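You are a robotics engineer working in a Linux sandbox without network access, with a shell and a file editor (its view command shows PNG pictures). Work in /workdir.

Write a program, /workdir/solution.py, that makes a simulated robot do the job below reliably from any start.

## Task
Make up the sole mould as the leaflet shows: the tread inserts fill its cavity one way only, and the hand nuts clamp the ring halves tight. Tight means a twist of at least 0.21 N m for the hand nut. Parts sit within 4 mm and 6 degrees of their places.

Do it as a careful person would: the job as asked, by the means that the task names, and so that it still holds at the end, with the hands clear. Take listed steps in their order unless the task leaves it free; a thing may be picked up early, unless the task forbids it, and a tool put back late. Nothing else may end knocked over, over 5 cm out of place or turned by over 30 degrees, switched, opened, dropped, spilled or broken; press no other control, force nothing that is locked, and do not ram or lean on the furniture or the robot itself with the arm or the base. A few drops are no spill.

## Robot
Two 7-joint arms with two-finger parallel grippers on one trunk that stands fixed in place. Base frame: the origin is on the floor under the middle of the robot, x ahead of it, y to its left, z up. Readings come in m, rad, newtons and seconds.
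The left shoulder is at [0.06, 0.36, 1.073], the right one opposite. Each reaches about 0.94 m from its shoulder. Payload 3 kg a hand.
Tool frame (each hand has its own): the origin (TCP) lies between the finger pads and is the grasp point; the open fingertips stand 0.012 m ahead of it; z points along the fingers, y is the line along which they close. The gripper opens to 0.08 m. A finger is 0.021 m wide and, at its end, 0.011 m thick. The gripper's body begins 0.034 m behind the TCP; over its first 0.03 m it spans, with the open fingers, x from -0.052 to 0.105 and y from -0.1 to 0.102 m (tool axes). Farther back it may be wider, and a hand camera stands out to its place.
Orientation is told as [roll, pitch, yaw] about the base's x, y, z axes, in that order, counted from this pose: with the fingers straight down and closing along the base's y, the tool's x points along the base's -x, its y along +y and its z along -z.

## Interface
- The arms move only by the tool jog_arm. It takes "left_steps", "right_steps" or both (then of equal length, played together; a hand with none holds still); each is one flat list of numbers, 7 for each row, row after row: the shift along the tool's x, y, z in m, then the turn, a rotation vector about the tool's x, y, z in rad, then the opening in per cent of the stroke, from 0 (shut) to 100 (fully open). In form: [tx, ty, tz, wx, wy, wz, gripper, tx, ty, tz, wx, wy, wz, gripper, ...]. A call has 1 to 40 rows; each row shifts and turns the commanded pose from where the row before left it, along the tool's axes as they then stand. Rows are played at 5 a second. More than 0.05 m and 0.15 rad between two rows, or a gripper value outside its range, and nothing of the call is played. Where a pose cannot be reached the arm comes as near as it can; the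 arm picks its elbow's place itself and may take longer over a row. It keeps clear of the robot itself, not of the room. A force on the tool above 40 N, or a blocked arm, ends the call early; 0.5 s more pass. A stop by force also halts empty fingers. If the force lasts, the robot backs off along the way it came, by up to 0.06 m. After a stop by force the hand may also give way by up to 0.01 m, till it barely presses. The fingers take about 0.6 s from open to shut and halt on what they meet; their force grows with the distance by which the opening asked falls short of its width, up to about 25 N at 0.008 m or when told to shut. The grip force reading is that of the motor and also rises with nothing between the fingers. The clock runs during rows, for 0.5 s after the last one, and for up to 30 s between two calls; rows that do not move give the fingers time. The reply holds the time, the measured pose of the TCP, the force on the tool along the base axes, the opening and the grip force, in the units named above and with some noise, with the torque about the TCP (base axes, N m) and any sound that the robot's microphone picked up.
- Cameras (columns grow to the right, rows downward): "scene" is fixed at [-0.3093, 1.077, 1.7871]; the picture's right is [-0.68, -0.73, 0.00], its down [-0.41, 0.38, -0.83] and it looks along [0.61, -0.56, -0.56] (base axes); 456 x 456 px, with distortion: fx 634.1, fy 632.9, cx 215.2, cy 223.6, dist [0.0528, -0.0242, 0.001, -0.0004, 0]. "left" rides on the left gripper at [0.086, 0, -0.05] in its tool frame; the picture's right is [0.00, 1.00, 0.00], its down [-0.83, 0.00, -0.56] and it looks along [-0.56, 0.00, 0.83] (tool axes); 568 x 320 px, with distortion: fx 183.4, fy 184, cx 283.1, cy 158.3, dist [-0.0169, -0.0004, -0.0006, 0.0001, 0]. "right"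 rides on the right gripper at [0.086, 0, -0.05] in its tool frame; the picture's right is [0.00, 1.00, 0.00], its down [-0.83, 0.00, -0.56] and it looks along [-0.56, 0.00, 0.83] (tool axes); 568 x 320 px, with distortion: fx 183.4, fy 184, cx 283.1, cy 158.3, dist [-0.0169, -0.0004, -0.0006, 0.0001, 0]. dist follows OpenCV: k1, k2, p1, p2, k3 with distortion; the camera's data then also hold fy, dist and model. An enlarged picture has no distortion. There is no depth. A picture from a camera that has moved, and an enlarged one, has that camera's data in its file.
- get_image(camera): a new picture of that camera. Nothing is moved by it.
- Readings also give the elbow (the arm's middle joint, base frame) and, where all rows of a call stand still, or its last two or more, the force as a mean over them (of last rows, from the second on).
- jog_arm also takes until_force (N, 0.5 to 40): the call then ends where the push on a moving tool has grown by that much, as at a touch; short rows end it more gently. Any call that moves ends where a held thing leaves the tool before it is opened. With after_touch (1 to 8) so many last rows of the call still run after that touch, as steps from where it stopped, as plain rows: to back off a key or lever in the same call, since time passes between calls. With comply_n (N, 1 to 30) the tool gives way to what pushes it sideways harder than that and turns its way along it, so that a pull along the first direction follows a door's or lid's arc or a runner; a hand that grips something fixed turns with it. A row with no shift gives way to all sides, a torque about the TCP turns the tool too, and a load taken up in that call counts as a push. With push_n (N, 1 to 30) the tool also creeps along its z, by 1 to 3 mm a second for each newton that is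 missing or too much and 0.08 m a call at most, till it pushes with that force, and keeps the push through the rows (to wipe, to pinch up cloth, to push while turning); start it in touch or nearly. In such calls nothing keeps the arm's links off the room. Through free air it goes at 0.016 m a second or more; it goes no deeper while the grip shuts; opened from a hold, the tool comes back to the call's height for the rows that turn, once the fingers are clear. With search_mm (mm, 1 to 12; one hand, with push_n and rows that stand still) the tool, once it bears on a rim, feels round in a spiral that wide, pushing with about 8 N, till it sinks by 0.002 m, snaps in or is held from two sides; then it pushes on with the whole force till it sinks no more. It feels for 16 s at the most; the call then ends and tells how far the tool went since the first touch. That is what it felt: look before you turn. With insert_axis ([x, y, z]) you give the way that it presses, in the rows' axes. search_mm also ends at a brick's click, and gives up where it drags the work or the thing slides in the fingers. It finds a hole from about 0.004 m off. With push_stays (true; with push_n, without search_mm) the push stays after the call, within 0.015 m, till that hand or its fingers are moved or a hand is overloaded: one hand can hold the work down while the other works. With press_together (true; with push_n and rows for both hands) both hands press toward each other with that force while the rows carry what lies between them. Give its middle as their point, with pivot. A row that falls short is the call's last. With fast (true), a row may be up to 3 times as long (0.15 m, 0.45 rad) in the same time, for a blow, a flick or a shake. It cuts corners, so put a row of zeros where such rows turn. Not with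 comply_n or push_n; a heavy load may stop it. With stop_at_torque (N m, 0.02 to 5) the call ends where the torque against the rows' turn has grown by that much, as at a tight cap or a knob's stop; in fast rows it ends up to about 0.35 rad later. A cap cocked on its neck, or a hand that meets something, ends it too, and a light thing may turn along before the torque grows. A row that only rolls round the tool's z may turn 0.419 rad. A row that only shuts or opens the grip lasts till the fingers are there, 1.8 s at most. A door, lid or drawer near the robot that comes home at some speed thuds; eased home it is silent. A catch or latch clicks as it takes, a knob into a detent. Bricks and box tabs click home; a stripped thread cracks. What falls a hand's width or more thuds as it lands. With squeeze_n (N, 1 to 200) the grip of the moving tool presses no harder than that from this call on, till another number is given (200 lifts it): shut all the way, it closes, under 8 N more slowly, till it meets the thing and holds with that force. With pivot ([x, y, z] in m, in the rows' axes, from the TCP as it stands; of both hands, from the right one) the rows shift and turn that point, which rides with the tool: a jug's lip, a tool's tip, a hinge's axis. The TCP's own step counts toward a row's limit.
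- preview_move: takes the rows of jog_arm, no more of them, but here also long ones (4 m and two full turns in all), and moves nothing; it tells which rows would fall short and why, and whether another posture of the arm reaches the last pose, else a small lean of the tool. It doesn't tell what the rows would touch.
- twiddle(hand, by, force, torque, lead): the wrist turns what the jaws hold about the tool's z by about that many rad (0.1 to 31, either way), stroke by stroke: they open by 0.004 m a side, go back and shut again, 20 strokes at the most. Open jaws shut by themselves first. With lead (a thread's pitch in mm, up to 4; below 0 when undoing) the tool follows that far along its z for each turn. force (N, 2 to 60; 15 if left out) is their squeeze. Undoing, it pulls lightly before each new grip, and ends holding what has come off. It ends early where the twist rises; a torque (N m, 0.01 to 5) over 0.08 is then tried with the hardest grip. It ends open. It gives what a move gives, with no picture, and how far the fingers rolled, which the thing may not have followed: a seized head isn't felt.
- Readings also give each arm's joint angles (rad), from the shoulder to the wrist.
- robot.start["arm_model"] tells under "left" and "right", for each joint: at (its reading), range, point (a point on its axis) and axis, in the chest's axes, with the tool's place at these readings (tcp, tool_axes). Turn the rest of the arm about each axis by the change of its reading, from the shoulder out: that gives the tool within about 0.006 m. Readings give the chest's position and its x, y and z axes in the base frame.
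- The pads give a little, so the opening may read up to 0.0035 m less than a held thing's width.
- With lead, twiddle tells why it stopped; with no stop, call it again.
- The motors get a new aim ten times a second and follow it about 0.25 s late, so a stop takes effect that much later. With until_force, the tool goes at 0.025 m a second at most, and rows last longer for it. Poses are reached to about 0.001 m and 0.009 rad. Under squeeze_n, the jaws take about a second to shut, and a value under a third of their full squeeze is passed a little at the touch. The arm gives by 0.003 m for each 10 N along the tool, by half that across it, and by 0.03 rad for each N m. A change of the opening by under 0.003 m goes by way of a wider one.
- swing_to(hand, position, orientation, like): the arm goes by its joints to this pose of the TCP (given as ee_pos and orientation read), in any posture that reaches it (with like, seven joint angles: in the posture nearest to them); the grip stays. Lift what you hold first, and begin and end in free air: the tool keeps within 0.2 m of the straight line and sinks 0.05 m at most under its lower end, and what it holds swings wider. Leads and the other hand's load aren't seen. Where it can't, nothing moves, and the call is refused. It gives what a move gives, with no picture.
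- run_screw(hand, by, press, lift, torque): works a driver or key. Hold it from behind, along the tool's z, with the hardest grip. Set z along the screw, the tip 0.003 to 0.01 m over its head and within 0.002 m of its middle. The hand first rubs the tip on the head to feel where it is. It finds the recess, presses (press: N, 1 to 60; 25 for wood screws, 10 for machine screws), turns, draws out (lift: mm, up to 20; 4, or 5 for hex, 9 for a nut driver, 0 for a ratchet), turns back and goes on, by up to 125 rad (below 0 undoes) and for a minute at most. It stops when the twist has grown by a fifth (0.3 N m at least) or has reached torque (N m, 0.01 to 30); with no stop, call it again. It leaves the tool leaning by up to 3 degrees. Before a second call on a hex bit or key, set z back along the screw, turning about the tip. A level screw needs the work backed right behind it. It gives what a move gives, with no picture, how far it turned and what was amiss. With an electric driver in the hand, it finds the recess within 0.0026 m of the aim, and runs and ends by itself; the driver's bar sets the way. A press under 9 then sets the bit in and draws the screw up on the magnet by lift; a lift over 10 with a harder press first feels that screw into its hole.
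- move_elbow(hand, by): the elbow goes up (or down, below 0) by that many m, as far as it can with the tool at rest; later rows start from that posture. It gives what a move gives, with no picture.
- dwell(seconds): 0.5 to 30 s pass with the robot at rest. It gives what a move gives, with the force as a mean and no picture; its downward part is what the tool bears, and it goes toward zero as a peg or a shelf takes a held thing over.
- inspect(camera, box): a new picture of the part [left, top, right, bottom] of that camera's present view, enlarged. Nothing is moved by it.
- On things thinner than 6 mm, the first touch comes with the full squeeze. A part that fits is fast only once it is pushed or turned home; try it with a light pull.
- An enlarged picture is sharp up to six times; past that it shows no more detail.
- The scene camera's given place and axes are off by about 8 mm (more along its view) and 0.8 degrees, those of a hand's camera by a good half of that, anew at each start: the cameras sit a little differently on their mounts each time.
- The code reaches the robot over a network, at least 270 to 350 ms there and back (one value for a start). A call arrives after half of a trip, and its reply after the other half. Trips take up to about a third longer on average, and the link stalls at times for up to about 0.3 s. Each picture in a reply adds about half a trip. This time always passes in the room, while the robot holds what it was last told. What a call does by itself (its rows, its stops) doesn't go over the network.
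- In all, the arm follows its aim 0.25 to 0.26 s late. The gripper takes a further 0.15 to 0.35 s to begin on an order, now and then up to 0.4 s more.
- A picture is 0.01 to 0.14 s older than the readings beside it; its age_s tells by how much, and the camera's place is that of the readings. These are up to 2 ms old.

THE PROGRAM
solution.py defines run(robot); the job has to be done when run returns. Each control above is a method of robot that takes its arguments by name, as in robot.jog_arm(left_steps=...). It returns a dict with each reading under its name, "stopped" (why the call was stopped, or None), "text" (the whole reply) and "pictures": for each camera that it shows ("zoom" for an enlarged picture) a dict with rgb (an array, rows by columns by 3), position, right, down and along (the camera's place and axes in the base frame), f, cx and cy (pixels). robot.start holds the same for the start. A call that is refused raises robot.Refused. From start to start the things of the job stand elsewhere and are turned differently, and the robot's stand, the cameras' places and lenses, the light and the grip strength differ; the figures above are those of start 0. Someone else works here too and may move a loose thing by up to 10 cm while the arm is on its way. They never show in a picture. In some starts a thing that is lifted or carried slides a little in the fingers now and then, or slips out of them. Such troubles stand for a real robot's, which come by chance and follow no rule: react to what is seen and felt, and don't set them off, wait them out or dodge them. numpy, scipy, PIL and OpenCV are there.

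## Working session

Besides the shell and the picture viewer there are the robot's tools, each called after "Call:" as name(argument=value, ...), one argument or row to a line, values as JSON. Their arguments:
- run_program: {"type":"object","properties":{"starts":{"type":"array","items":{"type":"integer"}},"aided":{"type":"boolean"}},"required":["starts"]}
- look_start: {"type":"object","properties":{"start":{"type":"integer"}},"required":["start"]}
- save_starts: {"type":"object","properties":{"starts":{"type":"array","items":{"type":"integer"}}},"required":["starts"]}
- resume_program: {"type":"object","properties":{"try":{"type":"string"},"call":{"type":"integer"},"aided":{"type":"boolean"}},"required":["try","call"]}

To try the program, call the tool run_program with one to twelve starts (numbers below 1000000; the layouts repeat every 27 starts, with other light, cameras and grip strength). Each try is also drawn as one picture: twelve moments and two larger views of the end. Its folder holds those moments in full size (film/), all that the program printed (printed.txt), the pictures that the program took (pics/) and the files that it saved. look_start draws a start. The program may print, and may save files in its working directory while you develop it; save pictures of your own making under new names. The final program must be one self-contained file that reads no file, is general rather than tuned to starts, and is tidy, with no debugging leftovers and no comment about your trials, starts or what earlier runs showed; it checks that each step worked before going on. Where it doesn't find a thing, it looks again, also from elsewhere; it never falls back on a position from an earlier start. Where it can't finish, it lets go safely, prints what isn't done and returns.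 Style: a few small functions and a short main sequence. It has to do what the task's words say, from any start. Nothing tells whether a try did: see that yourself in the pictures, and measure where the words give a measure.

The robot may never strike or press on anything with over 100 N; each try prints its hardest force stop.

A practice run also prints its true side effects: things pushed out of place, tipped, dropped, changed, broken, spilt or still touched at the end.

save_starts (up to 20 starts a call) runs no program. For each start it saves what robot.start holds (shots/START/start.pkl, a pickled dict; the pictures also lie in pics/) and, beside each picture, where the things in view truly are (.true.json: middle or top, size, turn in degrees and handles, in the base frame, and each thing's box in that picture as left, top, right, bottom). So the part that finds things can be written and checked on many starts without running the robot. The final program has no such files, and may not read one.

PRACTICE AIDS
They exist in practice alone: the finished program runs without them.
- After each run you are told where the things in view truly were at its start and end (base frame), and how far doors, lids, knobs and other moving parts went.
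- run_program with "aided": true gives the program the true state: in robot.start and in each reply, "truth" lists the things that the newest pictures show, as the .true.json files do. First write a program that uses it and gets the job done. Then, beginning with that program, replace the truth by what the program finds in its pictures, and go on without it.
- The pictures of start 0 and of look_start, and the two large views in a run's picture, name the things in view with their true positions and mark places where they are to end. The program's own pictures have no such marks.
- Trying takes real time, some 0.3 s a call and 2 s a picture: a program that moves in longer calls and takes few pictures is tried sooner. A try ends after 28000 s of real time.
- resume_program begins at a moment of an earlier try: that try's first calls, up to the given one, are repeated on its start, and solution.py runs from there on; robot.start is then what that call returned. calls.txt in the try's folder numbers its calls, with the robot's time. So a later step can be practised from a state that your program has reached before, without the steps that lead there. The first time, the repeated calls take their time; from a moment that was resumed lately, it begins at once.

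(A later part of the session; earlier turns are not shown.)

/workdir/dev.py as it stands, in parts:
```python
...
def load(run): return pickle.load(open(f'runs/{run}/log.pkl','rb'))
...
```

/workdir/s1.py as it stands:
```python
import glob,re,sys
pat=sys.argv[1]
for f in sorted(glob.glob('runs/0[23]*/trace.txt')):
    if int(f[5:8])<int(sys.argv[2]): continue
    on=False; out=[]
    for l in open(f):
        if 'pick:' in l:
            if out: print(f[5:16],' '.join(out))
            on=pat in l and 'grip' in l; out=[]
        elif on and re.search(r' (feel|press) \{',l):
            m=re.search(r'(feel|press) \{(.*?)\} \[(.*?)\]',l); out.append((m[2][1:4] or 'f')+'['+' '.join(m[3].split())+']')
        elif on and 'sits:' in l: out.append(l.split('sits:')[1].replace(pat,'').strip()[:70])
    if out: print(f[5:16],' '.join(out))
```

```bash
cd /workdir && awk '/pick:waist/{f=1} f{print} /SKIPPED/{exit}' runs/035_start9/trace.txt | cut -c1-210; echo; awk '/pick:far toe/{f=1} f{print} /SKIPPED/{exit}' runs/035_start12/trace.txt | cut -c1-210; grep -h -B3 -A2 "force" runs/035_start{3,9}/trace.txt | cut -c1-200 | tail -30
```

```text
 189   369         pick:waist insert grip (0.0 -0.8 21.7 | 0.0 0.0 90.0) short 2.2 w 10.8 askew 0.00
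 192   376         lower:waist insert TROUBLE it slipped out of the fingers (689.2 0.5 816.6 | 0.1 -0.2 -0.3) w 0.1
 203   393    SLIP [('heel insert', [0.69, 0.06, 0.77], -90.0, 0), ('waist insert', [0.691, 0.007, 0.77], -85.0, 0)]
 209   399         locate waist insert (2.0 -10.6 -2.0 | 0.6 1.5 4.6) q 0.87
 209   399         locate waist insert (3.6 5.4 -0.0 | 0.0 0.0 6.5) q 0.19
 209   399       sits:waist insert False [([0.691, 0.007, 0.77], -85.0, 0)]
 215   407         look_near:waist insert None [([0.691, 0.007, 0.77], -85.0, 0)]
 221   444         look_near:waist insert None [([0.691, 0.007, 0.77], -85.0, 0)]
 227   481         look_near:waist insert None [([0.691, 0.007, 0.77], -85.0, 0)]
 231   516         examine_plate:waist insert 0.21
 232   516         examine_plate:waist insert 0.28
 233   516         examine_plate:waist insert 0.19
 237   524         examine_plate:waist insert 0.34
 238   524         examine_plate:waist insert 0.23
 242   530         examine_plate:waist insert 0.24
 243   530         examine_plate:waist insert 0.22
 243   530       find:waist insert None [([0.691, 0.007, 0.77], -85.0, 0)]
 249   539         locate waist insert (-2.4 5.5 -3.2 | -21.7 10.9 -1.6) q 0.25
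 249   539         locate waist insert (2.0 4.1 1.4 | 0.0 0.0 4.8) q 0.14
 249   539       sits:waist insert False [([0.691, 0.007, 0.77], -85.0, 0)]
 255   546         look_near:waist insert None [([0.691, 0.007, 0.77], -85.0, 0)]
 261   582         look_near:waist insert None [([0.691, 0.007, 0.77], -85.0, 0)]
 267   620         look_near:waist insert None [([0.691, 0.007, 0.77], -85.0, 0)]
 271   654         examine_plate:waist insert 0.29
 272   654         examine_plate:waist insert 0.28
 273   654         examine_plate:waist insert 0.20
 277   662         examine_plate:waist insert 0.35
 278   662         examine_plate:waist insert 0.22
 282   667         examine_plate:waist insert 0.27
 283   667         examine_plate:waist insert 0.22
 283   667       find:waist insert None [([0.691, 0.007, 0.77], -85.0, 0)]
 283   667    SKIPPED lost twice waist insert

 224   424         pick:far toe insert grip (1.3 -0.8 22.7 | 0.0 0.0 150.0) short 3.2 w 15.2 askew 0.00
 230   436       set_aside:far toe insert (694.0 268.0 740.0 | 0.0 0.0 270.0)
 234   441           locate far toe insert (0.8 -1.8 0.0 | 0.0 0.0 -0.4) q 0.62
 239   452         pick:far toe insert grip (0.0 -0.3 22.0 | 0.0 0.0 90.0) short 2.5 w 15.4 askew 0.00
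 242   459    !! stopped in row 1 (left hand): the held thing left the tool; the commanded pose is now the measured one
 242   459         lower:far toe insert TROUBLE it slipped out of the fingers (709.6 -95.3 819.2 | 0.2 -0.1 -0.1) w 0.0
 253   475    SLIP [('toe insert', [0.699, -0.088, 0.77], -100.0, 0)]
 259   481         locate far toe insert (-0.2 3.1 -3.4 | -22.0 8.7 0.5) q 0.31
 259   481         locate far toe insert (-3.7 5.3 13.4 | 0.0 0.0 -9.4) q 0.16
 259   481       sits:far toe insert False [([0.699, -0.088, 0.77], -100.0, 0)]
 265   489         look_near:far toe insert None [([0.699, -0.088, 0.77], -100.0, 0)]
 271   516         look_near:far toe insert None [([0.699, -0.088, 0.77], -100.0, 0)]
 277   541         look_near:far toe insert None [([0.699, -0.088, 0.77], -100.0, 0)]
 281   566         examine_plate:far toe insert 0.21
 282   566         examine_plate:far toe insert 0.31
 286   572         examine_plate:far toe insert 0.32
 287   572         examine_plate:far toe insert 0.25
 291   577         examine_plate:far toe insert 0.25
 292   577         examine_plate:far toe insert 0.33
 292   577       find:far toe insert None [([0.699, -0.088, 0.77], -100.0, 0)]
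 298   586         locate far toe insert (0.1 6.4 11.6 | 12.1 2.6 -0.2) q 0.15
 298   586         locate far toe insert (-4.1 6.4 10.2 | 0.0 0.0 -0.9) q 0.07
 298   586       sits:far toe insert False [([0.699, -0.088, 0.77], -100.0, 0)]
 304   593         look_near:far toe insert None [([0.699, -0.088, 0.77], -100.0, 0)]
 310   616         look_near:far toe insert None [([0.699, -0.088, 0.77], -100.0, 0)]
 316   640         look_near:far toe insert None [([0.699, -0.088, 0.77], -100.0, 0)]
 320   662         examine_plate:far toe insert 0.23
 321   662         examine_plate:far toe insert 0.23
 325   668         examine_plate:far toe insert 0.31
 326   668         examine_plate:far toe insert 0.30
 330   673         examine_plate:far toe insert 0.25
 331   673         examine_plate:far toe insert 0.28
 331   673       find:far toe insert None [([0.699, -0.088, 0.77], -100.0, 0)]
 331   673    SKIPPED lost twice far toe insert
 925  1989    !! fingers rolled: 18.675
 926  2055    !! fingers rolled: 15.708
 927  2128    !! fingers rolled: 15.708
 928  2150    !! stopped: the force on the tool passed its limit at 44 N (the readings are from after the stop); the commanded pose is now the measured one
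 928  2150    !! fingers rolled: 0.0
 928  2150         twist False(638.3 58.7 806.6 | 3.6 -0.6 -12.9)
--
 968  1999         pick:hand nut grip (0.5 0.0 19.0 | 0.0 0.0 180.0) short -2.0 w 29.0 askew 0.00
 988  2025           feel {} [0.2 1.3 4.5] F [-0.2  0.4  0.4]
 989  2028           press {'comply_n': 1} [-0.2  0.1 -1.8] F [-5.6 -3.5 15.9]
 990  2043    !! stopped: the force on the tool passed its limit at 57 N (the readings are from after the stop); the commanded pose is now the measured one
 990  2043    !! fingers rolled: 2.793
 990  2043         twist False(737.5 49.4 794.9 | -1.1 1.9 -0.1)
```

```bash
cd /workdir && for p in 'insert' 'guide pillar' 'ring half' 'hand nut'; do echo "== $p: $(python3 s1.py "$p" 31 | grep -c 'f\[')"; python3 s1.py "$p" 31 | grep 'com\[' | cut -c1-150 | grep -v '^032' | head -40; done
```

```text
== insert: 262
031_start12 f[0.5 0.1 9.4] com[-1.4 -0.6 -1.6] heel tip  True [([0.69, 0.097, 0.77], -90.0, 0)]
031_start13 f[1.1 0.5 7.7] com[-1.4 0.6 -0.3] heel  True [([0.689, 0.063, 0.77], -91.0, 0)]
031_start13 f[2. 0.6 9.2] com[-1.7 0.5 1.4] waist  True [([0.69, 0.017, 0.77], -90.0, 0)]
031_start17 f[-0.4 -1.2 7.3] com[1.2 -1. -0.1] heel tip  True [([0.689, 0.097, 0.77], -90.0, 0)]
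031_start17 f[-0.4 0.1 8.4] com[-1.9 1. -0.6] heel  True [([0.689, 0.061, 0.77], -91.0, 0)]
031_start8/ f[-0.7 0. 8.1] com[1.1 0.7 0.] near toe  False [([0.679, -0.096, 0.77], -90.0, 0)]
031_start9/ f[-0.2 1. 11.5] com[2.2 0.4 3.6] sea[3.8 0.2 3.6] heel tip  True [([0.689, 0.098, 0.77], -88.0, 0)]
031_start9/ f[1. -1.1 4.3] com[-0.6 -0.9 2.8] far toe  True [([0.711, -0.101, 0.77], -90.0, 0)]
031_start9/ f[0.1 -0.6 7.3] com[1.6 -1. -0.] near toe  True [([0.68, -0.098, 0.77], -90.0, 0)]
031_start9/ f[0.9 -0.2 8.1] com[2.3 0.5 0.8] far ball  True [([0.71, -0.028, 0.77], -90.0, 0)]
031_start9/ f[0.6 -0.4 10.2] com[2.6 -0.7 7.] sea[1.6 2.6 -1.1] near ball  True [([0.672, -0.029, 0.77], -89.0, 0)]
033_start10 f[-0.5 -0.7 8.7] com[0.4 -0.4 4.8] sea[0.8 2.3 4.2] heel tip  True [([0.689, 0.1, 0.77], -87.0, 0)]
033_start10 f[-0.3 -1.3 7.7] com[-0.2 -1.2 -0.4] heel  True [([0.689, 0.061, 0.77], -91.0, 0)]
033_start10 f[1.9 -0.2 5.] com[1.4 -0.3 -1.3] waist  True [([0.69, 0.015, 0.77], -90.0, 0)]
033_start10 f[0.3 -0. 7.7] com[0.1 -1.5 7.8] sea[0.2 -1.7 -0.6] near toe  True [([0.682, -0.1, 0.77], -90.0, 0)]
033_start10 f[-1.2 -0.9 10.4] com[-1.2 -0.2 -0.4] far ball  False [([0.707, -0.026, 0.77], -90.0, 0)]
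033_start11 f[1.2 -0.8 5.9] com[0.7 -1.3 0.3] heel  True [([0.689, 0.061, 0.77], -90.0, 0)]
033_start11 f[0.7 0. 9.1] com[1.2 -1.4 1.] waist  True [([0.69, 0.016, 0.77], -91.0, 0)]
033_start11 f[0.3 1.6 9.6] com[1.9 -0. -0.1] near tread  False [([0.674, -0.059, 0.77], -90.0, 0)]
033_start11 f[0.2 -0.2 7.] com[2.7 -0.2 -2.5] near tread  True [([0.674, -0.059, 0.77], -90.0, 0)]
033_start11 f[0.5 1.4 9.4] com[1.6 0.6 0.1] far ball  True [([0.708, -0.026, 0.77], -90.0, 0)]
033_start11 f[1.2 -1.1 11.3] com[2.1 1. 9.2] sea[10.9 -4.4 9.8] f[0.5 0.6 -0.6] near ball  False [([0.813, 0.427, 0.75], -8.0, 0)]
033_start11 f[-0.1 -0.3 9.8] com[1. 0.6 7.5] sea[1. 1.3 -0.7] near ball  True [([0.671, -0.026, 0.77], -90.0, 0)]
033_start2/ f[-1. 0.2 7.4] com[-1.8 -0.1 -1.2] heel tip  True [([0.69, 0.097, 0.77], -90.0, 0)]
033_start2/ f[1.8 -0.4 9.8] com[1. -0.2 1.4] near tread  True [([0.676, -0.06, 0.77], -89.0, 0)]
033_start2/ f[1.9 1.8 8.1] com[0.5 0.4 -0.6] near ball  True [([0.673, -0.026, 0.77], -89.0, 0)]
033_start4/ f[-0.7 -1.1 8.9] com[-2.1 0.4 -0.7] heel  True [([0.689, 0.062, 0.77], -91.0, 0)]
033_start4/ f[1.3 -0.6 8.6] com[0.3 0.2 -0.1] waist  True [([0.69, 0.016, 0.77], -90.0, 0)]
033_start4/ f[0.7 0.4 8.8] com[1.5 -0.8 -0.4] near tread  True [([0.674, -0.06, 0.77], -90.0, 0)]
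033_start4/ f[-0.7 0.2 9.7] com[0.6 0.5 6.7] sea[1.1 2.1 -1.4] far ball  True [([0.709, -0.026, 0.77], -91.0, 0)]
033_start5/ f[1.7 -0.9 9.] com[3.5 -1.6 -0.3] heel  True [([0.69, 0.06, 0.77], -90.0, 0)]
033_start5/ f[1.2 -0.2 7.8] com[0.2 -0.1 -0.3] waist  True [([0.69, 0.017, 0.77], -91.0, 0)]
033_start5/ f[-0.2 -0.5 8.3] com[-0. -2.1 7.1] sea[-0.5 -5.4 -0.9] far ball  True [([0.711, -0.025, 0.77], -91.0, 0)]
033_start6/ f[0.9 -0.7 8.4] com[-2.3 0.6 0.5] heel  True [([0.69, 0.061, 0.77], -91.0, 0)]
033_start6/ f[-0.6 -0.6 8.7] com[1.1 -1.3 -0.6] near tread  True [([0.674, -0.062, 0.77], -90.0, 0)]
034_start10 f[0.5 -0.5 9.2] com[-0.9 1.1 -0.3] heel  True [([0.69, 0.061, 0.77], -91.0, 0)]
034_start10 f[-0.4 0.4 5.5] com[2. -0.6 -0.9] near ball  True [([0.672, -0.026, 0.77], -90.0, 0)]
034_start11 f[0.6 -0.2 5.9] com[-0.3 0.6 -0.9] heel  True [([0.689, 0.062, 0.77], -91.0, 0)]
034_start11 f[-0. -0.8 10.3] com[3.2 -1. 2.] waist  True [([0.69, 0.015, 0.77], -90.0, 0)]
034_start11 f[1.6 1. 7.6] com[2.1 0.1 -0.9] near tread  True [([0.674, -0.06, 0.77], -90.0, 0)]
== guide pillar: 111
031_start17 f[-1.6 1.6 16.1] com[0.4 1.2 -1.] True
031_start3/ f[0.6 0.1 13.6] com[1.8 1.5 -0.3] True
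031_start8/ f[0.6 0.9 14.] com[0.7 0.6 0.4] True
031_start9/ f[0.5 -0.8 14.7] com[1.6 -0. 1.] True
031_start9/ f[-1.9 -0.2 16.6] com[-0.1 -0.1 15.3] sea[2.4 1.1 -0.6] True
031_start9/ f[-0.6 0.7 11.9] com[-0.2 -0.3 -1.3] True
033_start10 f[-0.2 0.8 10.3] com[0.4 1.1 -3.6] True
033_start11 f[2.1 0.5 15.4] com[-1.5 2.2 -0.9] True
033_start11 f[-0.1 1.9 16.1] com[-1.5 0.3 0.5] True
033_start2/ f[0.2 -1.3 12.3] com[1.5 -0.5 -1.5] True
033_start2/ f[0. 1.2 10.6] com[-0.9 -0.1 -2.1] True
033_start2/ f[2.6 -1. 12.6] com[3.2 0. 13.6] sea[-1.3 -1.4 -2.7] True
033_start4/ f[-0.8 0.7 15.2] com[1. 0.7 0.6] True
033_start4/ f[-0.6 0.9 13.6] com[0.1 1.2 0.2] True True
033_start5/ f[-0.9 -0.4 15.4] com[-0. 2.3 16.5] sea[-0. -2.8 -0.5] True
033_start6/ f[-0.6 -0.1 8.5] com[-1.6 0.5 -4.3] True
035_start13 f[2. 0.2 13.9] com[1.1 0.2 0.8] True
035_start13 f[-0.3 0.2 13.4] com[0.4 -0.4 -0.9] True
035_start13 f[1.6 -0.5 12.3] com[1. -0.3 -1.3] True
035_start15 f[-0.6 0.5 4.8] com[-0.2 0.4 0.3] True
035_start15 f[0.1 0.7 13.9] com[0.7 -0.8 -0.3] True
035_start8/ f[-0.4 -0.7 13.6] com[0.6 -0.1 0.2] True
035_start8/ f[0.3 1. 7.8] com[0.6 1.7 0.6] True
035_start8/ f[-0.6 1.4 13.] com[1.4 2.9 -1.5] True
035_start9/ f[0.1 1.3 16.7] com[-0.3 -0.1 0.8] True
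== ring half: 85
031_start13 f[-0.1 0.3 10.7] com[-0.8 -0.4 0.2] red  True [([0.728, 0.001, 0.785], -90.0, 0)]
031_start17 f[-0.2 -0.5 9.8] com[1.4 -0.8 0.6] blue  True [([0.657, 0.0, 0.785], -90.0, 0)]
033_start10 f[-0.8 -1.4 36.7] com[0.7 -1.4 32.3] sea[-1.9 4.8 27.4] f[-0. 0. -0.7] blue  False [([0.882, 0.042, 0.755], -82.0, 0)]
033_start10 f[-0.1 -0.1 37.3] com[-0.7 1.5 27.] sea[0.4 4.1 28.1] f[-0.9 0.5 -0.7] blue  False [([0.88, 0.044, 0.755], -82.0, 0)]
033_start10 f[-1. -1.2 36.2] com[0.1 -0.1 29.7] sea[-4.4 3.2 26.5] f[1.3 -0.5 -0.8] blue  False [([0.879, 0.044, 0.755], -82.0, 0)]
033_start10 f[-0.7 1.2 36.5] com[0.2 0.9 28.4] sea[-2.9 4.2 27.3] blue  False [([0.875, 0.042, 0.755], -85.0, 0)]
033_start10 f[0.3 1.9 36.1] com[1.2 1.1 31.2] sea[-0.8 3.3 24.5] f[-2.6 1.4 -0.7] blue  False [([0.873, 0.045, 0.755], -85.0, 0)]
033_start10 f[-0.2 -0.7 37.3] com[0.8 -1.4 30.9] sea[2.5 -1. 30.6] f[0.4 0.2 -0.8] blue  False [([0.873, 0.046, 0.755], -85.0, 0)]
033_start10 f[0.2 -1.2 36.2] com[1.5 -1.9 31.3] sea[0.2 2.6 26.9] f[4.2 1.9 0.1] blue  False [([0.874, 0.047, 0.755], -85.0, 0)]
033_start10 f[0.3 -0.7 31.4] com[1.1 -2.4 30.] sea[-0.9 -1.8 31.7] f[-2. 1.2 -0.5] blue  False [([0.873, 0.05, 0.755], -85.0, 0)]
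033_start10 f[-1.2 1.6 36.5] com[0.6 -0.1 31.5] sea[-0.7 3.5 24.4] f[1. 0.7 -0.4] blue  False [([0.873, 0.049, 0.755], -85.0, 0)]
033_start10 f[-0. 0.6 34.] com[0.6 -0.8 31.4] sea[-1.2 3.6 25.3] f[-1.1 -1.2 1.2] blue  False [([0.871, 0.05, 0.755], -85.0, 0)]
033_start10 f[1.6 0.7 36.4] com[0.8 1.5 27.] sea[2.7 3.7 24.4] f[-1.6 1.8 0.2] blue  False [([0.868, 0.049, 0.755], -85.0, 0)]
033_start10 f[-0.3 -0.2 17.1] com[1.3 1.1 -0.] red  True [([0.728, -0.001, 0.785], -90.0, 0)]
033_start11 f[-0.8 -0.8 23.7] com[0.7 -1. -1.] blue  True [([0.657, 0.0, 0.785], -90.0, 0)]
033_start11 f[1.9 0.1 25.4] com[0.6 2.1 0.5] red  True [([0.729, -0.001, 0.785], -90.0, 0)]
033_start2/ f[1. 1.1 17.7] com[1.1 -0.1 -0.3] blue  True [([0.659, 0.0, 0.785], -90.0, 0)]
033_start4/ f[0.3 -0.1 13.8] com[-2.4 -1.3 1.3] blue  False [([0.655, -0.001, 0.793], -91.0, 11)]
033_start4/ f[-0.3 -0.5 5.3] com[-2.2 -0.8 0.9] blue  False [([0.655, -0.001, 0.792], -92.0, 10)]
033_start4/ f[0.1 0. 4.9] com[-0.5 -1.3 1.5] blue  False [([0.655, -0.001, 0.792], -91.0, 10)]
033_start4/ f[0.2 -0.3 7.2] com[-0.8 -1.2 3.5] sea[-4.2 -0.1 -0.4] blue  False [([0.654, 0.0, 0.785], -95.0, 0)]
033_start4/ f[-0.7 -1.4 5.1] com[-2.4 -1.7 1.4] blue  False [([0.655, -0.001, 0.792], -91.0, 10)]
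033_start4/ f[1. -0.8 4.5] com[-0.7 -1.3 2.8] sea[-5.4 0.5 -1.5] blue  False [([0.652, -0.001, 0.785], -96.0, 0)]
033_start4/ f[1.3 -2.1 5.5] com[-0.4 -1. 2.8] blue  False [([0.655, -0.001, 0.792], -91.0, 10)]
033_start4/ f[1.1 -0.6 6.4] com[-0.6 -1.5 4.2] sea[-1.4 -2.3 4.] blue  False [([0.654, -0.002, 0.792], -92.0, 10)]
033_start4/ f[-0.8 1. 5.1] com[-1.7 0.1 1.9] blue  False [([0.655, 0.001, 0.792], -91.0, 10)]
033_start4/ f[-0.5 0.1 4.3] com[-1. 0. 1.4] blue  False [([0.655, 0.001, 0.792], -91.0, 10)]
033_start4/ f[-1.7 -0.9 4.] com[-2.8 -2. 0.3] blue  False [([0.655, -0.001, 0.792], -91.0, 10)]
033_start4/ f[0.2 -0.2 4.3] com[-1.7 -1.8 0.8] blue  False [([0.655, -0.001, 0.792], -91.0, 10)]
033_start5/ f[-0.1 0.6 36.9] com[-0.3 0.1 31.9] sea[-3.4 4.5 26.3] f[1.5 0.8 -0.8] blue  False [([0.912, 0.077, 0.755], -92.0, 0)]
033_start5/ f[0.2 -1.5 38.5] com[0.3 -1.1 29.5] sea[-0.9 1.3 30.8] f[1.4 0.3 -0.] blue  False [([0.914, 0.077, 0.755], -92.0, 0)]
033_start5/ f[1.8 1.1 36.4] com[1.1 0.8 31.8] sea[-1.4 1.4 31.8] f[-3.2 0.9 0.4] blue  False [([0.912, 0.078, 0.755], -92.0, 0)]
033_start5/ f[-0.5 0.2 36.9] com[0.7 -1.2 32.6] sea[-0.4 4.8 27.6] f[2.1 -0.5 -1.3] blue  False [([0.915, 0.078, 0.755], -92.0, 0)]
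033_start5/ f[-0.4 -1. 37.4] com[0. -0.2 32.5] sea[-5.3 5.2 26.9] f[0.3 0.1 -0.1] blue  False [([0.917, 0.079, 0.755], -92.0, 0)]
033_start5/ f[-2. -0.6 36.6] com[0.1 2.7 29.1] sea[-3.3 1.6 28.3] f[-1.6 0.7 -0.] blue  False [([0.916, 0.08, 0.755], -92.0, 0)]
033_start5/ f[-0.1 -0.1 36.5] com[0.3 0. 31.2] sea[-4. 5.4 25.] f[2.6 1.4 -0.6] blue  False [([0.92, 0.081, 0.755], -92.0, 0)]
033_start5/ f[0.8 1.2 36.3] com[0. 1.2 31.7] sea[-0.5 4.2 27.] f[2.2 -0.1 -0.7] blue  False [([0.923, 0.081, 0.755], -92.0, 0)]
033_start5/ f[2.6 -0.1 35.9] com[0.9 0.3 30.7] sea[-3.3 2.8 26.3] f[0.7 2. 0.] blue  False [([0.924, 0.082, 0.755], -92.0, 0)]
033_start5/ f[0.5 -0.8 31.3] com[-2. -0.2 32.] sea[-4.7 2.7 26.1] f[3.3 -2.2 17.9] com[6.8 -0.3 17.7] sea[10.2 -4. 11.6] blue  False [([0.937, 0.081, 
033_start5/ f[-0.7 1.2 8.2] com[-0.4 1. 8.] sea[-3.4 -1.8 -0.5] red  False [([0.725, 0.0, 0.785], -92.0, 0)]
== hand nut: 45
031_start12 f[-1.4 0.7 7.5] com[0.6 -1.4 -0.1]
031_start13 f[1.1 0.7 4.2] com[0.4 2.3 -1.8]
031_start17 f[-0.2 0.1 6.5] com[-0.3 -0.5 1.2]
031_start9/ f[0.4 1.6 14.5] com[-0.8 1. 7.] sea[-0.7 1. 6.9]
031_start9/ f[0.7 0.3 4.3] com[0.6 1.5 -2.8]
033_start11 f[0.8 0.4 5.2] com[0.5 0.1 0.5]
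035_start13 f[0.9 -1. 5.2] com[0.7 -1.7 0.1]
035_start9/ f[0.2 1.3 4.5] com[-0.2 0.1 -1.8]
035_start9/ f[1.2 0.6 6.6] com[1.5 0.9 6.6] sea[0.1 -0.9 -1.4]
```

```bash
cd /workdir && for s in 3 9; do echo == $s; awk '/pick:hand nut/{f=1} f{print}' runs/035_start$s/trace.txt | grep -v "locate\|coloured" | cut -c1-170; done
```

```text
== 3
 863  1631         pick:hand nut grip (-2.6 0.0 21.7 | 0.0 0.0 180.0) short 0.7 w 28.7 askew 0.00
 879  1654           feel {} [ 0.1 -1.1  0.6] F [-0.2 -0.5  0.4]
 880  1721    !! fingers rolled: 18.675
 881  1787    !! fingers rolled: 15.533
 882  1834    !! fingers rolled: 4.084
 882  1834    !! stopped: the twist at the wrist rose to the torque asked for
 882  1834         twist True(746.4 45.2 803.7 | -0.1 0.3 113.6)
 890  1852         reach_nut 0.8026(744.4 45.6 802.7 | 0.1 -0.4 90.0)
 891  1865    !! fingers rolled: 0.017
 891  1865    !! stopped: the twist at the wrist rose to the torque asked for
 891  1865         twist True(745.7 46.1 804.5 | 0.0 -0.5 88.7)
 893  1867       fastened True
 893  1867     put:hand nut DONE
 905  1885       find:hand nut (655.0 -357.7 756.0 | 0.0 0.0 -90.0) []
 912  1902         pick:hand nut grip (-0.5 0.0 19.0 | 0.0 0.0 180.0) short -2.0 w 29.0 askew 0.00
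 924  1922           feel {} [ 0.2 -0.4  0.2] F [ 0.  -0.1  0.2]
 925  1989    !! fingers rolled: 18.675
 926  2055    !! fingers rolled: 15.708
 927  2128    !! fingers rolled: 15.708
 928  2150    !! stopped: the force on the tool passed its limit at 44 N (the readings are from after the stop); the commanded pose is now the measured one
 928  2150    !! fingers rolled: 0.0
 928  2150         twist False(638.3 58.7 806.6 | 3.6 -0.6 -12.9)
 936  2169         reach_nut 0.8022(634.0 44.0 804.9 | 0.1 0.1 89.7)
 937  2182    !! fingers rolled: 0.035
 937  2182    !! stopped: the twist at the wrist rose to the torque asked for
 937  2182         twist True(633.9 43.3 803.4 | -0.1 -0.3 81.9)
 939  2185       fastened True
 939  2185     put:hand nut DONE
== 9
 968  1999         pick:hand nut grip (0.5 0.0 19.0 | 0.0 0.0 180.0) short -2.0 w 29.0 askew 0.00
 988  2025           feel {} [0.2 1.3 4.5] F [-0.2  0.4  0.4]
 989  2028           press {'comply_n': 1} [-0.2  0.1 -1.8] F [-5.6 -3.5 15.9]
 990  2043    !! stopped: the force on the tool passed its limit at 57 N (the readings are from after the stop); the commanded pose is now the measured one
 990  2043    !! fingers rolled: 2.793
 990  2043         twist False(737.5 49.4 794.9 | -1.1 1.9 -0.1)
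 998  2061         reach_nut 0.8093(746.8 45.8 809.7 | -0.2 0.2 89.8)
 999  2132    !! fingers rolled: 18.5
1000  2199    !! fingers rolled: 15.708
1001  2236    !! fingers rolled: 1.885
1001  2236    !! stopped: the twist at the wrist rose to the torque asked for
1001  2236         twist True(745.1 44.4 803.9 | -0.1 0.9 59.3)
1009  2255         reach_nut 0.8019999999999999(746.3 45.7 802.5 | -0.2 -0.1 90.0)
1010  2268    !! fingers rolled: 0.017
1010  2268    !! stopped: the twist at the wrist rose to the torque asked for
1010  2268         twist True(744.8 44.4 802.6 | -0.2 -0.1 87.3)
1012  2271       fastened True
1012  2271     put:hand nut DONE
1024  2289       find:hand nut (636.1 -352.9 756.0 | 0.0 0.0 -90.0) []
1031  2306         pick:hand nut grip (-0.4 0.0 20.5 | 0.0 0.0 180.0) short -0.5 w 28.9 askew 0.00
1051  2334           feel {} [1.2 0.6 6.6] F [ 0.8  0.2 -2. ]
1052  2338           press {'comply_n': 1} [1.5 0.9 6.6] F [-0.3 -0.5 14.7]
1053  2341    !! the right tool went since the first touch: [-0.0017, -0.0024, -0.0074]
1053  2341    !! stopped in row 12 (right hand): it sank and bears again, or is held from two sides; the commanded pose is now the measured one
1053  2341           press {'search_mm': 3} [ 0.1 -0.9 -1.4] F [-0.2  0.6  1.1]
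1054  2409    !! fingers rolled: 18.85
1055  2476    !! fingers rolled: 15.533
1056  2530    !! fingers rolled: 7.697
1056  2530    !! stopped: the twist at the wrist rose to the torque asked for
1056  2530         twist True(634.1 44.8 802.4 | -0.6 0.9 16.2)
1064  2549         reach_nut 0.8007(636.2 46.8 801.3 | -0.1 0.2 90.1)
1065  2562    !! fingers rolled: 0.035
1065  2562    !! stopped: the twist at the wrist rose to the torque asked for
1065  2562         twist True(634.7 46.7 802.2 | 0.1 0.1 87.0)
1067  2564       fastened True
1067  2564     put:hand nut DONE
```

```bash
cd /workdir && cat > s2.py <<'E'
import glob,pickle,sys,numpy as np,re
np.set_printoptions(precision=1,suppress=True,linewidth=200)
for d in sys.argv[1:]:
    J={j[0]:j for j in pickle.load(open(f'runs/{d}/joints.pkl','rb'))}
    print('==',d); last=-9
    for l in open(f'runs/{d}/trace.txt'):
        if 'fingers rolled' in l:
            n=int(l.split()[0])
            for k in ([n-1,n] if n-1!=last else [n]):
                j=J[k]; print(k,'rolled %5.1f'%float(l.split()[-1]) if k==n else '   before   ',np.array(j[4])*1e3,'F',np.array(j[6]),'w %.1f'%(j[8]*1e3),np.round(j[2],2).tolist())
            last=n
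E
python3 s2.py 035_start3 035_start9 031_start17
```

```text
== 035_start3
879    before    [745.7  46.4 812.3] F [-0.2 -0.5  0.4] w 28.7 [0.57, 1.23, -0.08, 0.77, 0.08, 1.14, -1.06]
880 rolled  18.7 [745.4  45.8 806.8] F [-0.7  0.  -0.1] w 45.4 [0.63, 1.22, -0.21, 0.8, 0.22, 1.12, 1.87]
881 rolled  15.5 [745.2  44.9 806.9] F [-0.4 -0.2  0.2] w 45.0 [0.61, 1.23, -0.16, 0.78, 0.16, 1.13, 1.73]
882 rolled   4.1 [746.4  45.2 803.7] F [-0.4 -0.4 -0.5] w 44.9 [0.42, 1.25, 0.26, 0.77, -0.28, 1.15, -1.36]
890    before    [744.4  45.6 802.7] F [-0.2  1.1  0.5] w 43.2 [0.44, 1.24, 0.21, 0.78, -0.22, 1.13, -0.97]
891 rolled   0.0 [745.7  46.1 804.5] F [0.3 0.1 0.3] w 44.2 [0.44, 1.25, 0.21, 0.77, -0.21, 1.14, -0.95]
924    before    [633.8  45.2 809.2] F [ 0.  -0.1  0.2] w 28.7 [0.47, 0.82, 0.17, 1.54, -0.17, 0.79, -0.86]
925 rolled  18.7 [634.5  45.  806.6] F [-0.2  0.3 -0.4] w 45.4 [0.82, 0.84, -0.25, 1.54, 0.26, 0.79, 1.88]
926 rolled  15.7 [634.   46.5 803.2] F [-0.5  0.3  0. ] w 45.0 [0.81, 0.84, -0.23, 1.55, 0.25, 0.78, 1.9]
927 rolled  15.7 [634.7  42.5 802.9] F [ 0.5 -1.   0.8] w 45.1 [0.81, 0.84, -0.23, 1.55, 0.26, 0.78, 1.89]
928 rolled   0.0 [638.3  58.7 806.6] F [ 1.6  5.8 -1.4] w 75.0 [0.61, 0.82, 0.01, 1.55, 0.04, 0.72, 0.82]
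936    before    [634.   44.  804.9] F [-0.1  0.   0.4] w 42.6 [0.37, 0.85, 0.3, 1.54, -0.31, 0.8, -0.78]
937 rolled   0.0 [633.9  43.3 803.4] F [-0.1  0.2  0.6] w 44.0 [0.38, 0.84, 0.27, 1.55, -0.28, 0.78, -0.66]
== 035_start9
989    before    [746.4  45.  807.2] F [-5.6 -3.5 15.9] w 29.0 [0.52, 1.25, 0.02, 0.74, -0.02, 1.16, -1.02]
990 rolled   2.8 [737.5  49.4 794.9] F [-4.2  1.9 -1.3] w 72.9 [0.59, 1.28, -0.12, 0.7, 0.12, 1.2, 0.51]
998    before    [746.8  45.8 809.7] F [ 1.2 -0.4  0.6] w 43.1 [0.49, 1.24, 0.11, 0.76, -0.11, 1.15, -1.0]
999 rolled  18.5 [747.   44.9 806. ] F [-0.4  0.4  0.1] w 45.1 [0.61, 1.24, -0.18, 0.76, 0.17, 1.15, 1.74]
1000 rolled  15.7 [745.1  44.8 803.6] F [-0.2  0.  -0.7] w 44.6 [0.6, 1.26, -0.15, 0.74, 0.15, 1.16, 1.75]
1001 rolled   1.9 [745.1  44.4 803.9] F [-0.9 -0.4 -0.5] w 44.3 [0.48, 1.27, 0.14, 0.72, -0.15, 1.18, -0.46]
1009    before    [746.3  45.7 802.5] F [-0.9  0.   1. ] w 43.6 [0.44, 1.25, 0.2, 0.76, -0.22, 1.14, -0.97]
1010 rolled   0.0 [744.8  44.4 802.6] F [ 0.  -0.7 -0.5] w 44.0 [0.44, 1.25, 0.2, 0.77, -0.21, 1.14, -0.92]
1053    before    [634.7  44.8 809.1] F [-0.2  0.6  1.1] w 28.8 [0.47, 0.82, 0.18, 1.55, -0.18, 0.79, -0.86]
1054 rolled  18.9 [633.   45.7 805.1] F [0.2 0.4 0.9] w 45.4 [0.85, 0.85, -0.28, 1.54, 0.29, 0.81, 2.05]
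1055 rolled  15.5 [633.9  44.7 802.4] F [ 0.2  0.  -0.3] w 45.3 [0.81, 0.85, -0.23, 1.53, 0.23, 0.81, 1.92]
1056 rolled   7.7 [634.1  44.8 802.4] F [-0.2 -0.1  0.4] w 45.5 [0.54, 0.83, 0.09, 1.52, -0.1, 0.8, 0.39]
1064    before    [636.2  46.8 801.3] F [ 0.7 -0.7  0.9] w 42.5 [0.36, 0.86, 0.31, 1.52, -0.33, 0.81, -0.78]
1065 rolled   0.0 [634.7  46.7 802.2] F [ 0.  -0.6  0.2] w 44.0 [0.37, 0.86, 0.3, 1.53, -0.32, 0.8, -0.73]
== 031_start17
726    before    [746.1  45.5 810.1] F [-1.8 -0.4 14.6] w 27.8 [0.48, 1.23, 0.12, 0.77, -0.12, 1.14, -1.0]
727 rolled   2.0 [747.2  45.1 808.1] F [-6.6 -3.9  2.9] w 28.6 [0.64, 1.25, -0.23, 0.75, 0.23, 1.16, 1.64]
735    before    [746.3  45.8 808.4] F [-0.1  0.   0. ] w 43.6 [0.47, 1.24, 0.15, 0.76, -0.15, 1.15, -0.99]
736 rolled  18.5 [747.6  46.5 805.6] F [-0.4  0.5  0.4] w 44.8 [0.6, 1.25, -0.16, 0.75, 0.17, 1.15, 1.73]
737 rolled  15.7 [746.1  44.7 802. ] F [-0.1  0.7  0.9] w 44.5 [0.61, 1.24, -0.17, 0.78, 0.18, 1.13, 1.75]
738 rolled   3.2 [745.8  46.5 802.7] F [-0.4  0.2  1.2] w 44.1 [0.44, 1.26, 0.23, 0.75, -0.25, 1.16, -1.16]
746    before    [747.2  47.  801.2] F [ 0.2 -0.9 -0.3] w 43.1 [0.44, 1.26, 0.21, 0.74, -0.22, 1.15, -0.97]
747 rolled   0.2 [745.7  44.8 801. ] F [-0.3  0.5  0.1] w 44.9 [0.46, 1.25, 0.18, 0.75, -0.19, 1.14, -0.76]
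770    before    [633.7  46.8 810.9] F [-0.1  1.2 -1.3] w 28.1 [0.45, 0.82, 0.2, 1.54, -0.21, 0.8, -0.84]
771 rolled  18.7 [633.2  45.9 806. ] F [-0.1  0.4  1.5] w 44.3 [0.81, 0.84, -0.24, 1.54, 0.26, 0.8, 1.88]
772 rolled  15.7 [634.   44.6 803.1] F [0.6 0.2 0.2] w 44.6 [0.8, 0.83, -0.22, 1.55, 0.25, 0.77, 1.91]
773 rolled   3.6 [633.6  45.  802.7] F [-0.6  0.6  0.6] w 44.4 [0.25, 0.89, 0.45, 1.53, -0.46, 0.82, -1.34]
781    before    [635.   44.3 800.5] F [ 0.6 -0.1  0.2] w 43.2 [0.34, 0.87, 0.33, 1.53, -0.35, 0.8, -0.77]
782 rolled   0.0 [633.9  44.8 800.3] F [ 0.  -0.1 -0.1] w 44.7 [0.34, 0.86, 0.33, 1.54, -0.35, 0.8, -0.73]
```

```bash
cd /workdir && ls runs/035_start3 && cat > s3.py <<'E'
import sys,glob,pickle,numpy as np
KEY={(0.044,0.059):0,(0.044,0.06):1,(0.058,0.072):2,(0.042,0.041):8,(0.035,0.043):7,(0.036,0.044):6,(0.044,0.04):5,(0.045,0.041):4,(0.04,0.033):3,(0.29,0.087):9,(0.29,0.076):10,(0.014,0.014):11}
CEN=[(-99,1.4),(-62.7,.3),(-17.5,-1.4),(101.2,23.6),(99.7,-9.2),(63.1,23.8),(63.5,-14.4),(25.6,20.4),(25.4,-18),(0,-32),(0,37.7),(-28.2,-1.3)]
E=[]
for f in sorted(sum([glob.glob(f'runs/{p}*/log.pkl') for p in sys.argv[1:]],[])):
    last={}
    for l in pickle.load(open(f,'rb')):
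        for t in l['truth'] or []:
            k=KEY.get(tuple(t['size'][:2]))
            if k is not None: last[k]=t
    e=np.full((12,3),np.nan)
    for k,t in last.items():
        v=(t['centre'][0]*1e3-690-CEN[k][1], t['centre'][1]*1e3+CEN[k][0], t['yaw']+90)
        if np.hypot(*v[:2])<15: e[k]=v
    E.append(e); print(f[5:16],' '.join('%3.1f/%d'%(np.hypot(*v[:2]),abs(v[2])) if v[0]==v[0] else '  -  ' for v in e))
np.set_printoptions(precision=1,suppress=True,linewidth=200); print(np.nanmean(E,0).T); print(np.nanstd(E,0).T)
E
python3 s3.py 031 033 034 035 2>/dev/null
```

```text
calls.txt
film
film.png
joints.pkl
log.pkl
pics
printed.txt
solution.py
trace.txt
031_start12 1.1/0 1.3/0 1.5/1 0.9/0 0.4/1 0.9/0 0.6/0 2.9/0 2.8/0 1.0/0 1.6/0 0.7/1
031_start13 1.7/1 1.3/1 0.6/1 1.6/0 1.2/1 0.2/0 0.8/1 1.7/0 0.6/0 1.0/0 1.6/0 1.1/0
031_start17 2.4/0 1.5/0 1.5/0 1.6/1 0.4/1 0.8/0 0.8/0 0.7/1 1.6/1 1.0/0 1.3/0 1.1/1
031_start3/ 1.4/0 1.3/0 2.1/0 1.4/0   -   1.1/1 1.6/0 0.7/1 1.1/1 1.4/0 1.6/0 1.1/12
031_start8/ 2.4/0 1.5/0 1.5/0 1.6/0 1.4/0 0.8/0 2.2/1 1.5/0 1.2/0 1.0/0 1.6/0 0.4/0
031_start9/ 2.4/0 0.8/0 1.5/1 0.9/1 0.4/1 0.9/1 0.6/1 2.9/0 3.6/1 1.0/0 1.6/0 1.5/1
034_start10 1.7/1 0.4/0 2.1/1 1.4/1 2.2/0 1.4/1 2.2/0 1.6/1 0.6/0 2.2/1 1.2/1   -  
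034_start11 1.7/1 1.5/0 2.8/0 1.4/1 1.2/0 1.1/1 2.2/1 0.8/0 1.1/0 1.4/1 1.0/0   -  
034_start13 1.7/1 1.8/1 2.9/0 0.9/0 0.4/1 0.2/0 0.8/1 1.7/0 1.1/1 1.4/0 2.0/0   -  
034_start14 1.4/0 0.4/0 2.1/0 0.9/0 0.4/1 0.9/1 0.8/1 1.6/0 0.6/0 2.2/1 0.7/1   -  
034_start2/ 0.4/1 0.4/1 0.6/0 0.9/0 0.4/1 0.9/0 0.6/1 1.6/0 1.9/0 1.0/0 1.3/0   -  
034_start4/ 1.7/1 1.3/1 2.9/0 1.6/0 1.4/1 0.9/0 3.0/2 2.9/1 0.6/1 2.2/0 0.7/1   -  
034_start5/ 1.4/1 2.1/1 2.5/0 2.3/0 0.4/0 0.9/0 0.8/1 2.9/1 0.6/0 1.4/0 1.2/0   -  
034_start6/ 1.7/0 1.8/0 1.6/0 1.4/1 2.2/1 1.4/0 0.8/1 1.7/1 1.2/0 1.4/0 1.2/0   -  
035_start10 1.1/1 1.8/1 2.9/1 1.6/0 0.9/0 0.2/0 0.8/1 2.1/1 0.4/4 1.0/0 1.3/0 3.1/1
035_start12 1.1/0 1.8/0 1.5/0 0.9/1 0.4/1 1.1/0 0.6/1 1.7/1 1.6/3 1.0/0 1.6/0 0.9/2
035_start13 1.7/0 1.3/0 2.1/1 1.6/0 1.1/1 0.2/1 0.6/1 0.8/0 0.4/0 0.0/0 1.3/0 2.2/2
035_start15 1.7/1 1.8/1 0.6/0 1.0/0 0.9/0 0.2/0 1.7/0 1.6/1 1.1/0 1.4/0 1.6/0 0.7/1
035_start3/ 1.7/0 1.3/0 1.6/0 1.6/0 1.2/0 0.9/1 1.7/0 0.8/0 1.4/0 1.4/0 1.6/0 1.9/1
035_start7/ 1.7/0 2.1/0 1.5/0 1.6/0 0.4/1 0.9/0 0.8/0 1.5/1 1.6/0   -     -   1.1/1
035_start8/ 1.4/0 1.3/0 3.5/1 0.9/1 1.3/2 0.9/1 0.8/2 2.5/1 3.7/2 1.4/0 1.6/0 0.4/1
035_start9/ 1.7/0 0.4/0 2.1/1 0.9/0 0.4/0 0.9/0 0.6/1 2.9/0 1.1/0 1.0/0 1.6/0 1.8/1
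[[-1.4 -0.9  1.3  0.9  0.5  0.  -0.6  1.2 -0.2 -0.9  0.7  0. ]
 [ 0.5  0.3  1.  -0.7 -0.2 -0.1  0.1 -0.8 -0.7  0.5 -0.5  0.9]
 [-0.4 -0.3  0.   0.2  0.6  0.4  0.4  0.2  0.3 -0.1 -0.1  0.8]]
[[0.6 0.5 0.6 0.6 0.8 0.4 0.7 0.6 0.6 0.8 0.8 0.8]
 [0.6 1.  1.1 0.5 0.4 0.8 0.9 1.2 1.3 0.6 0.8 0.9]
 [0.5 0.5 0.6 0.5 0.7 0.5 0.9 0.7 1.2 0.3 0.3 3.3]]
```

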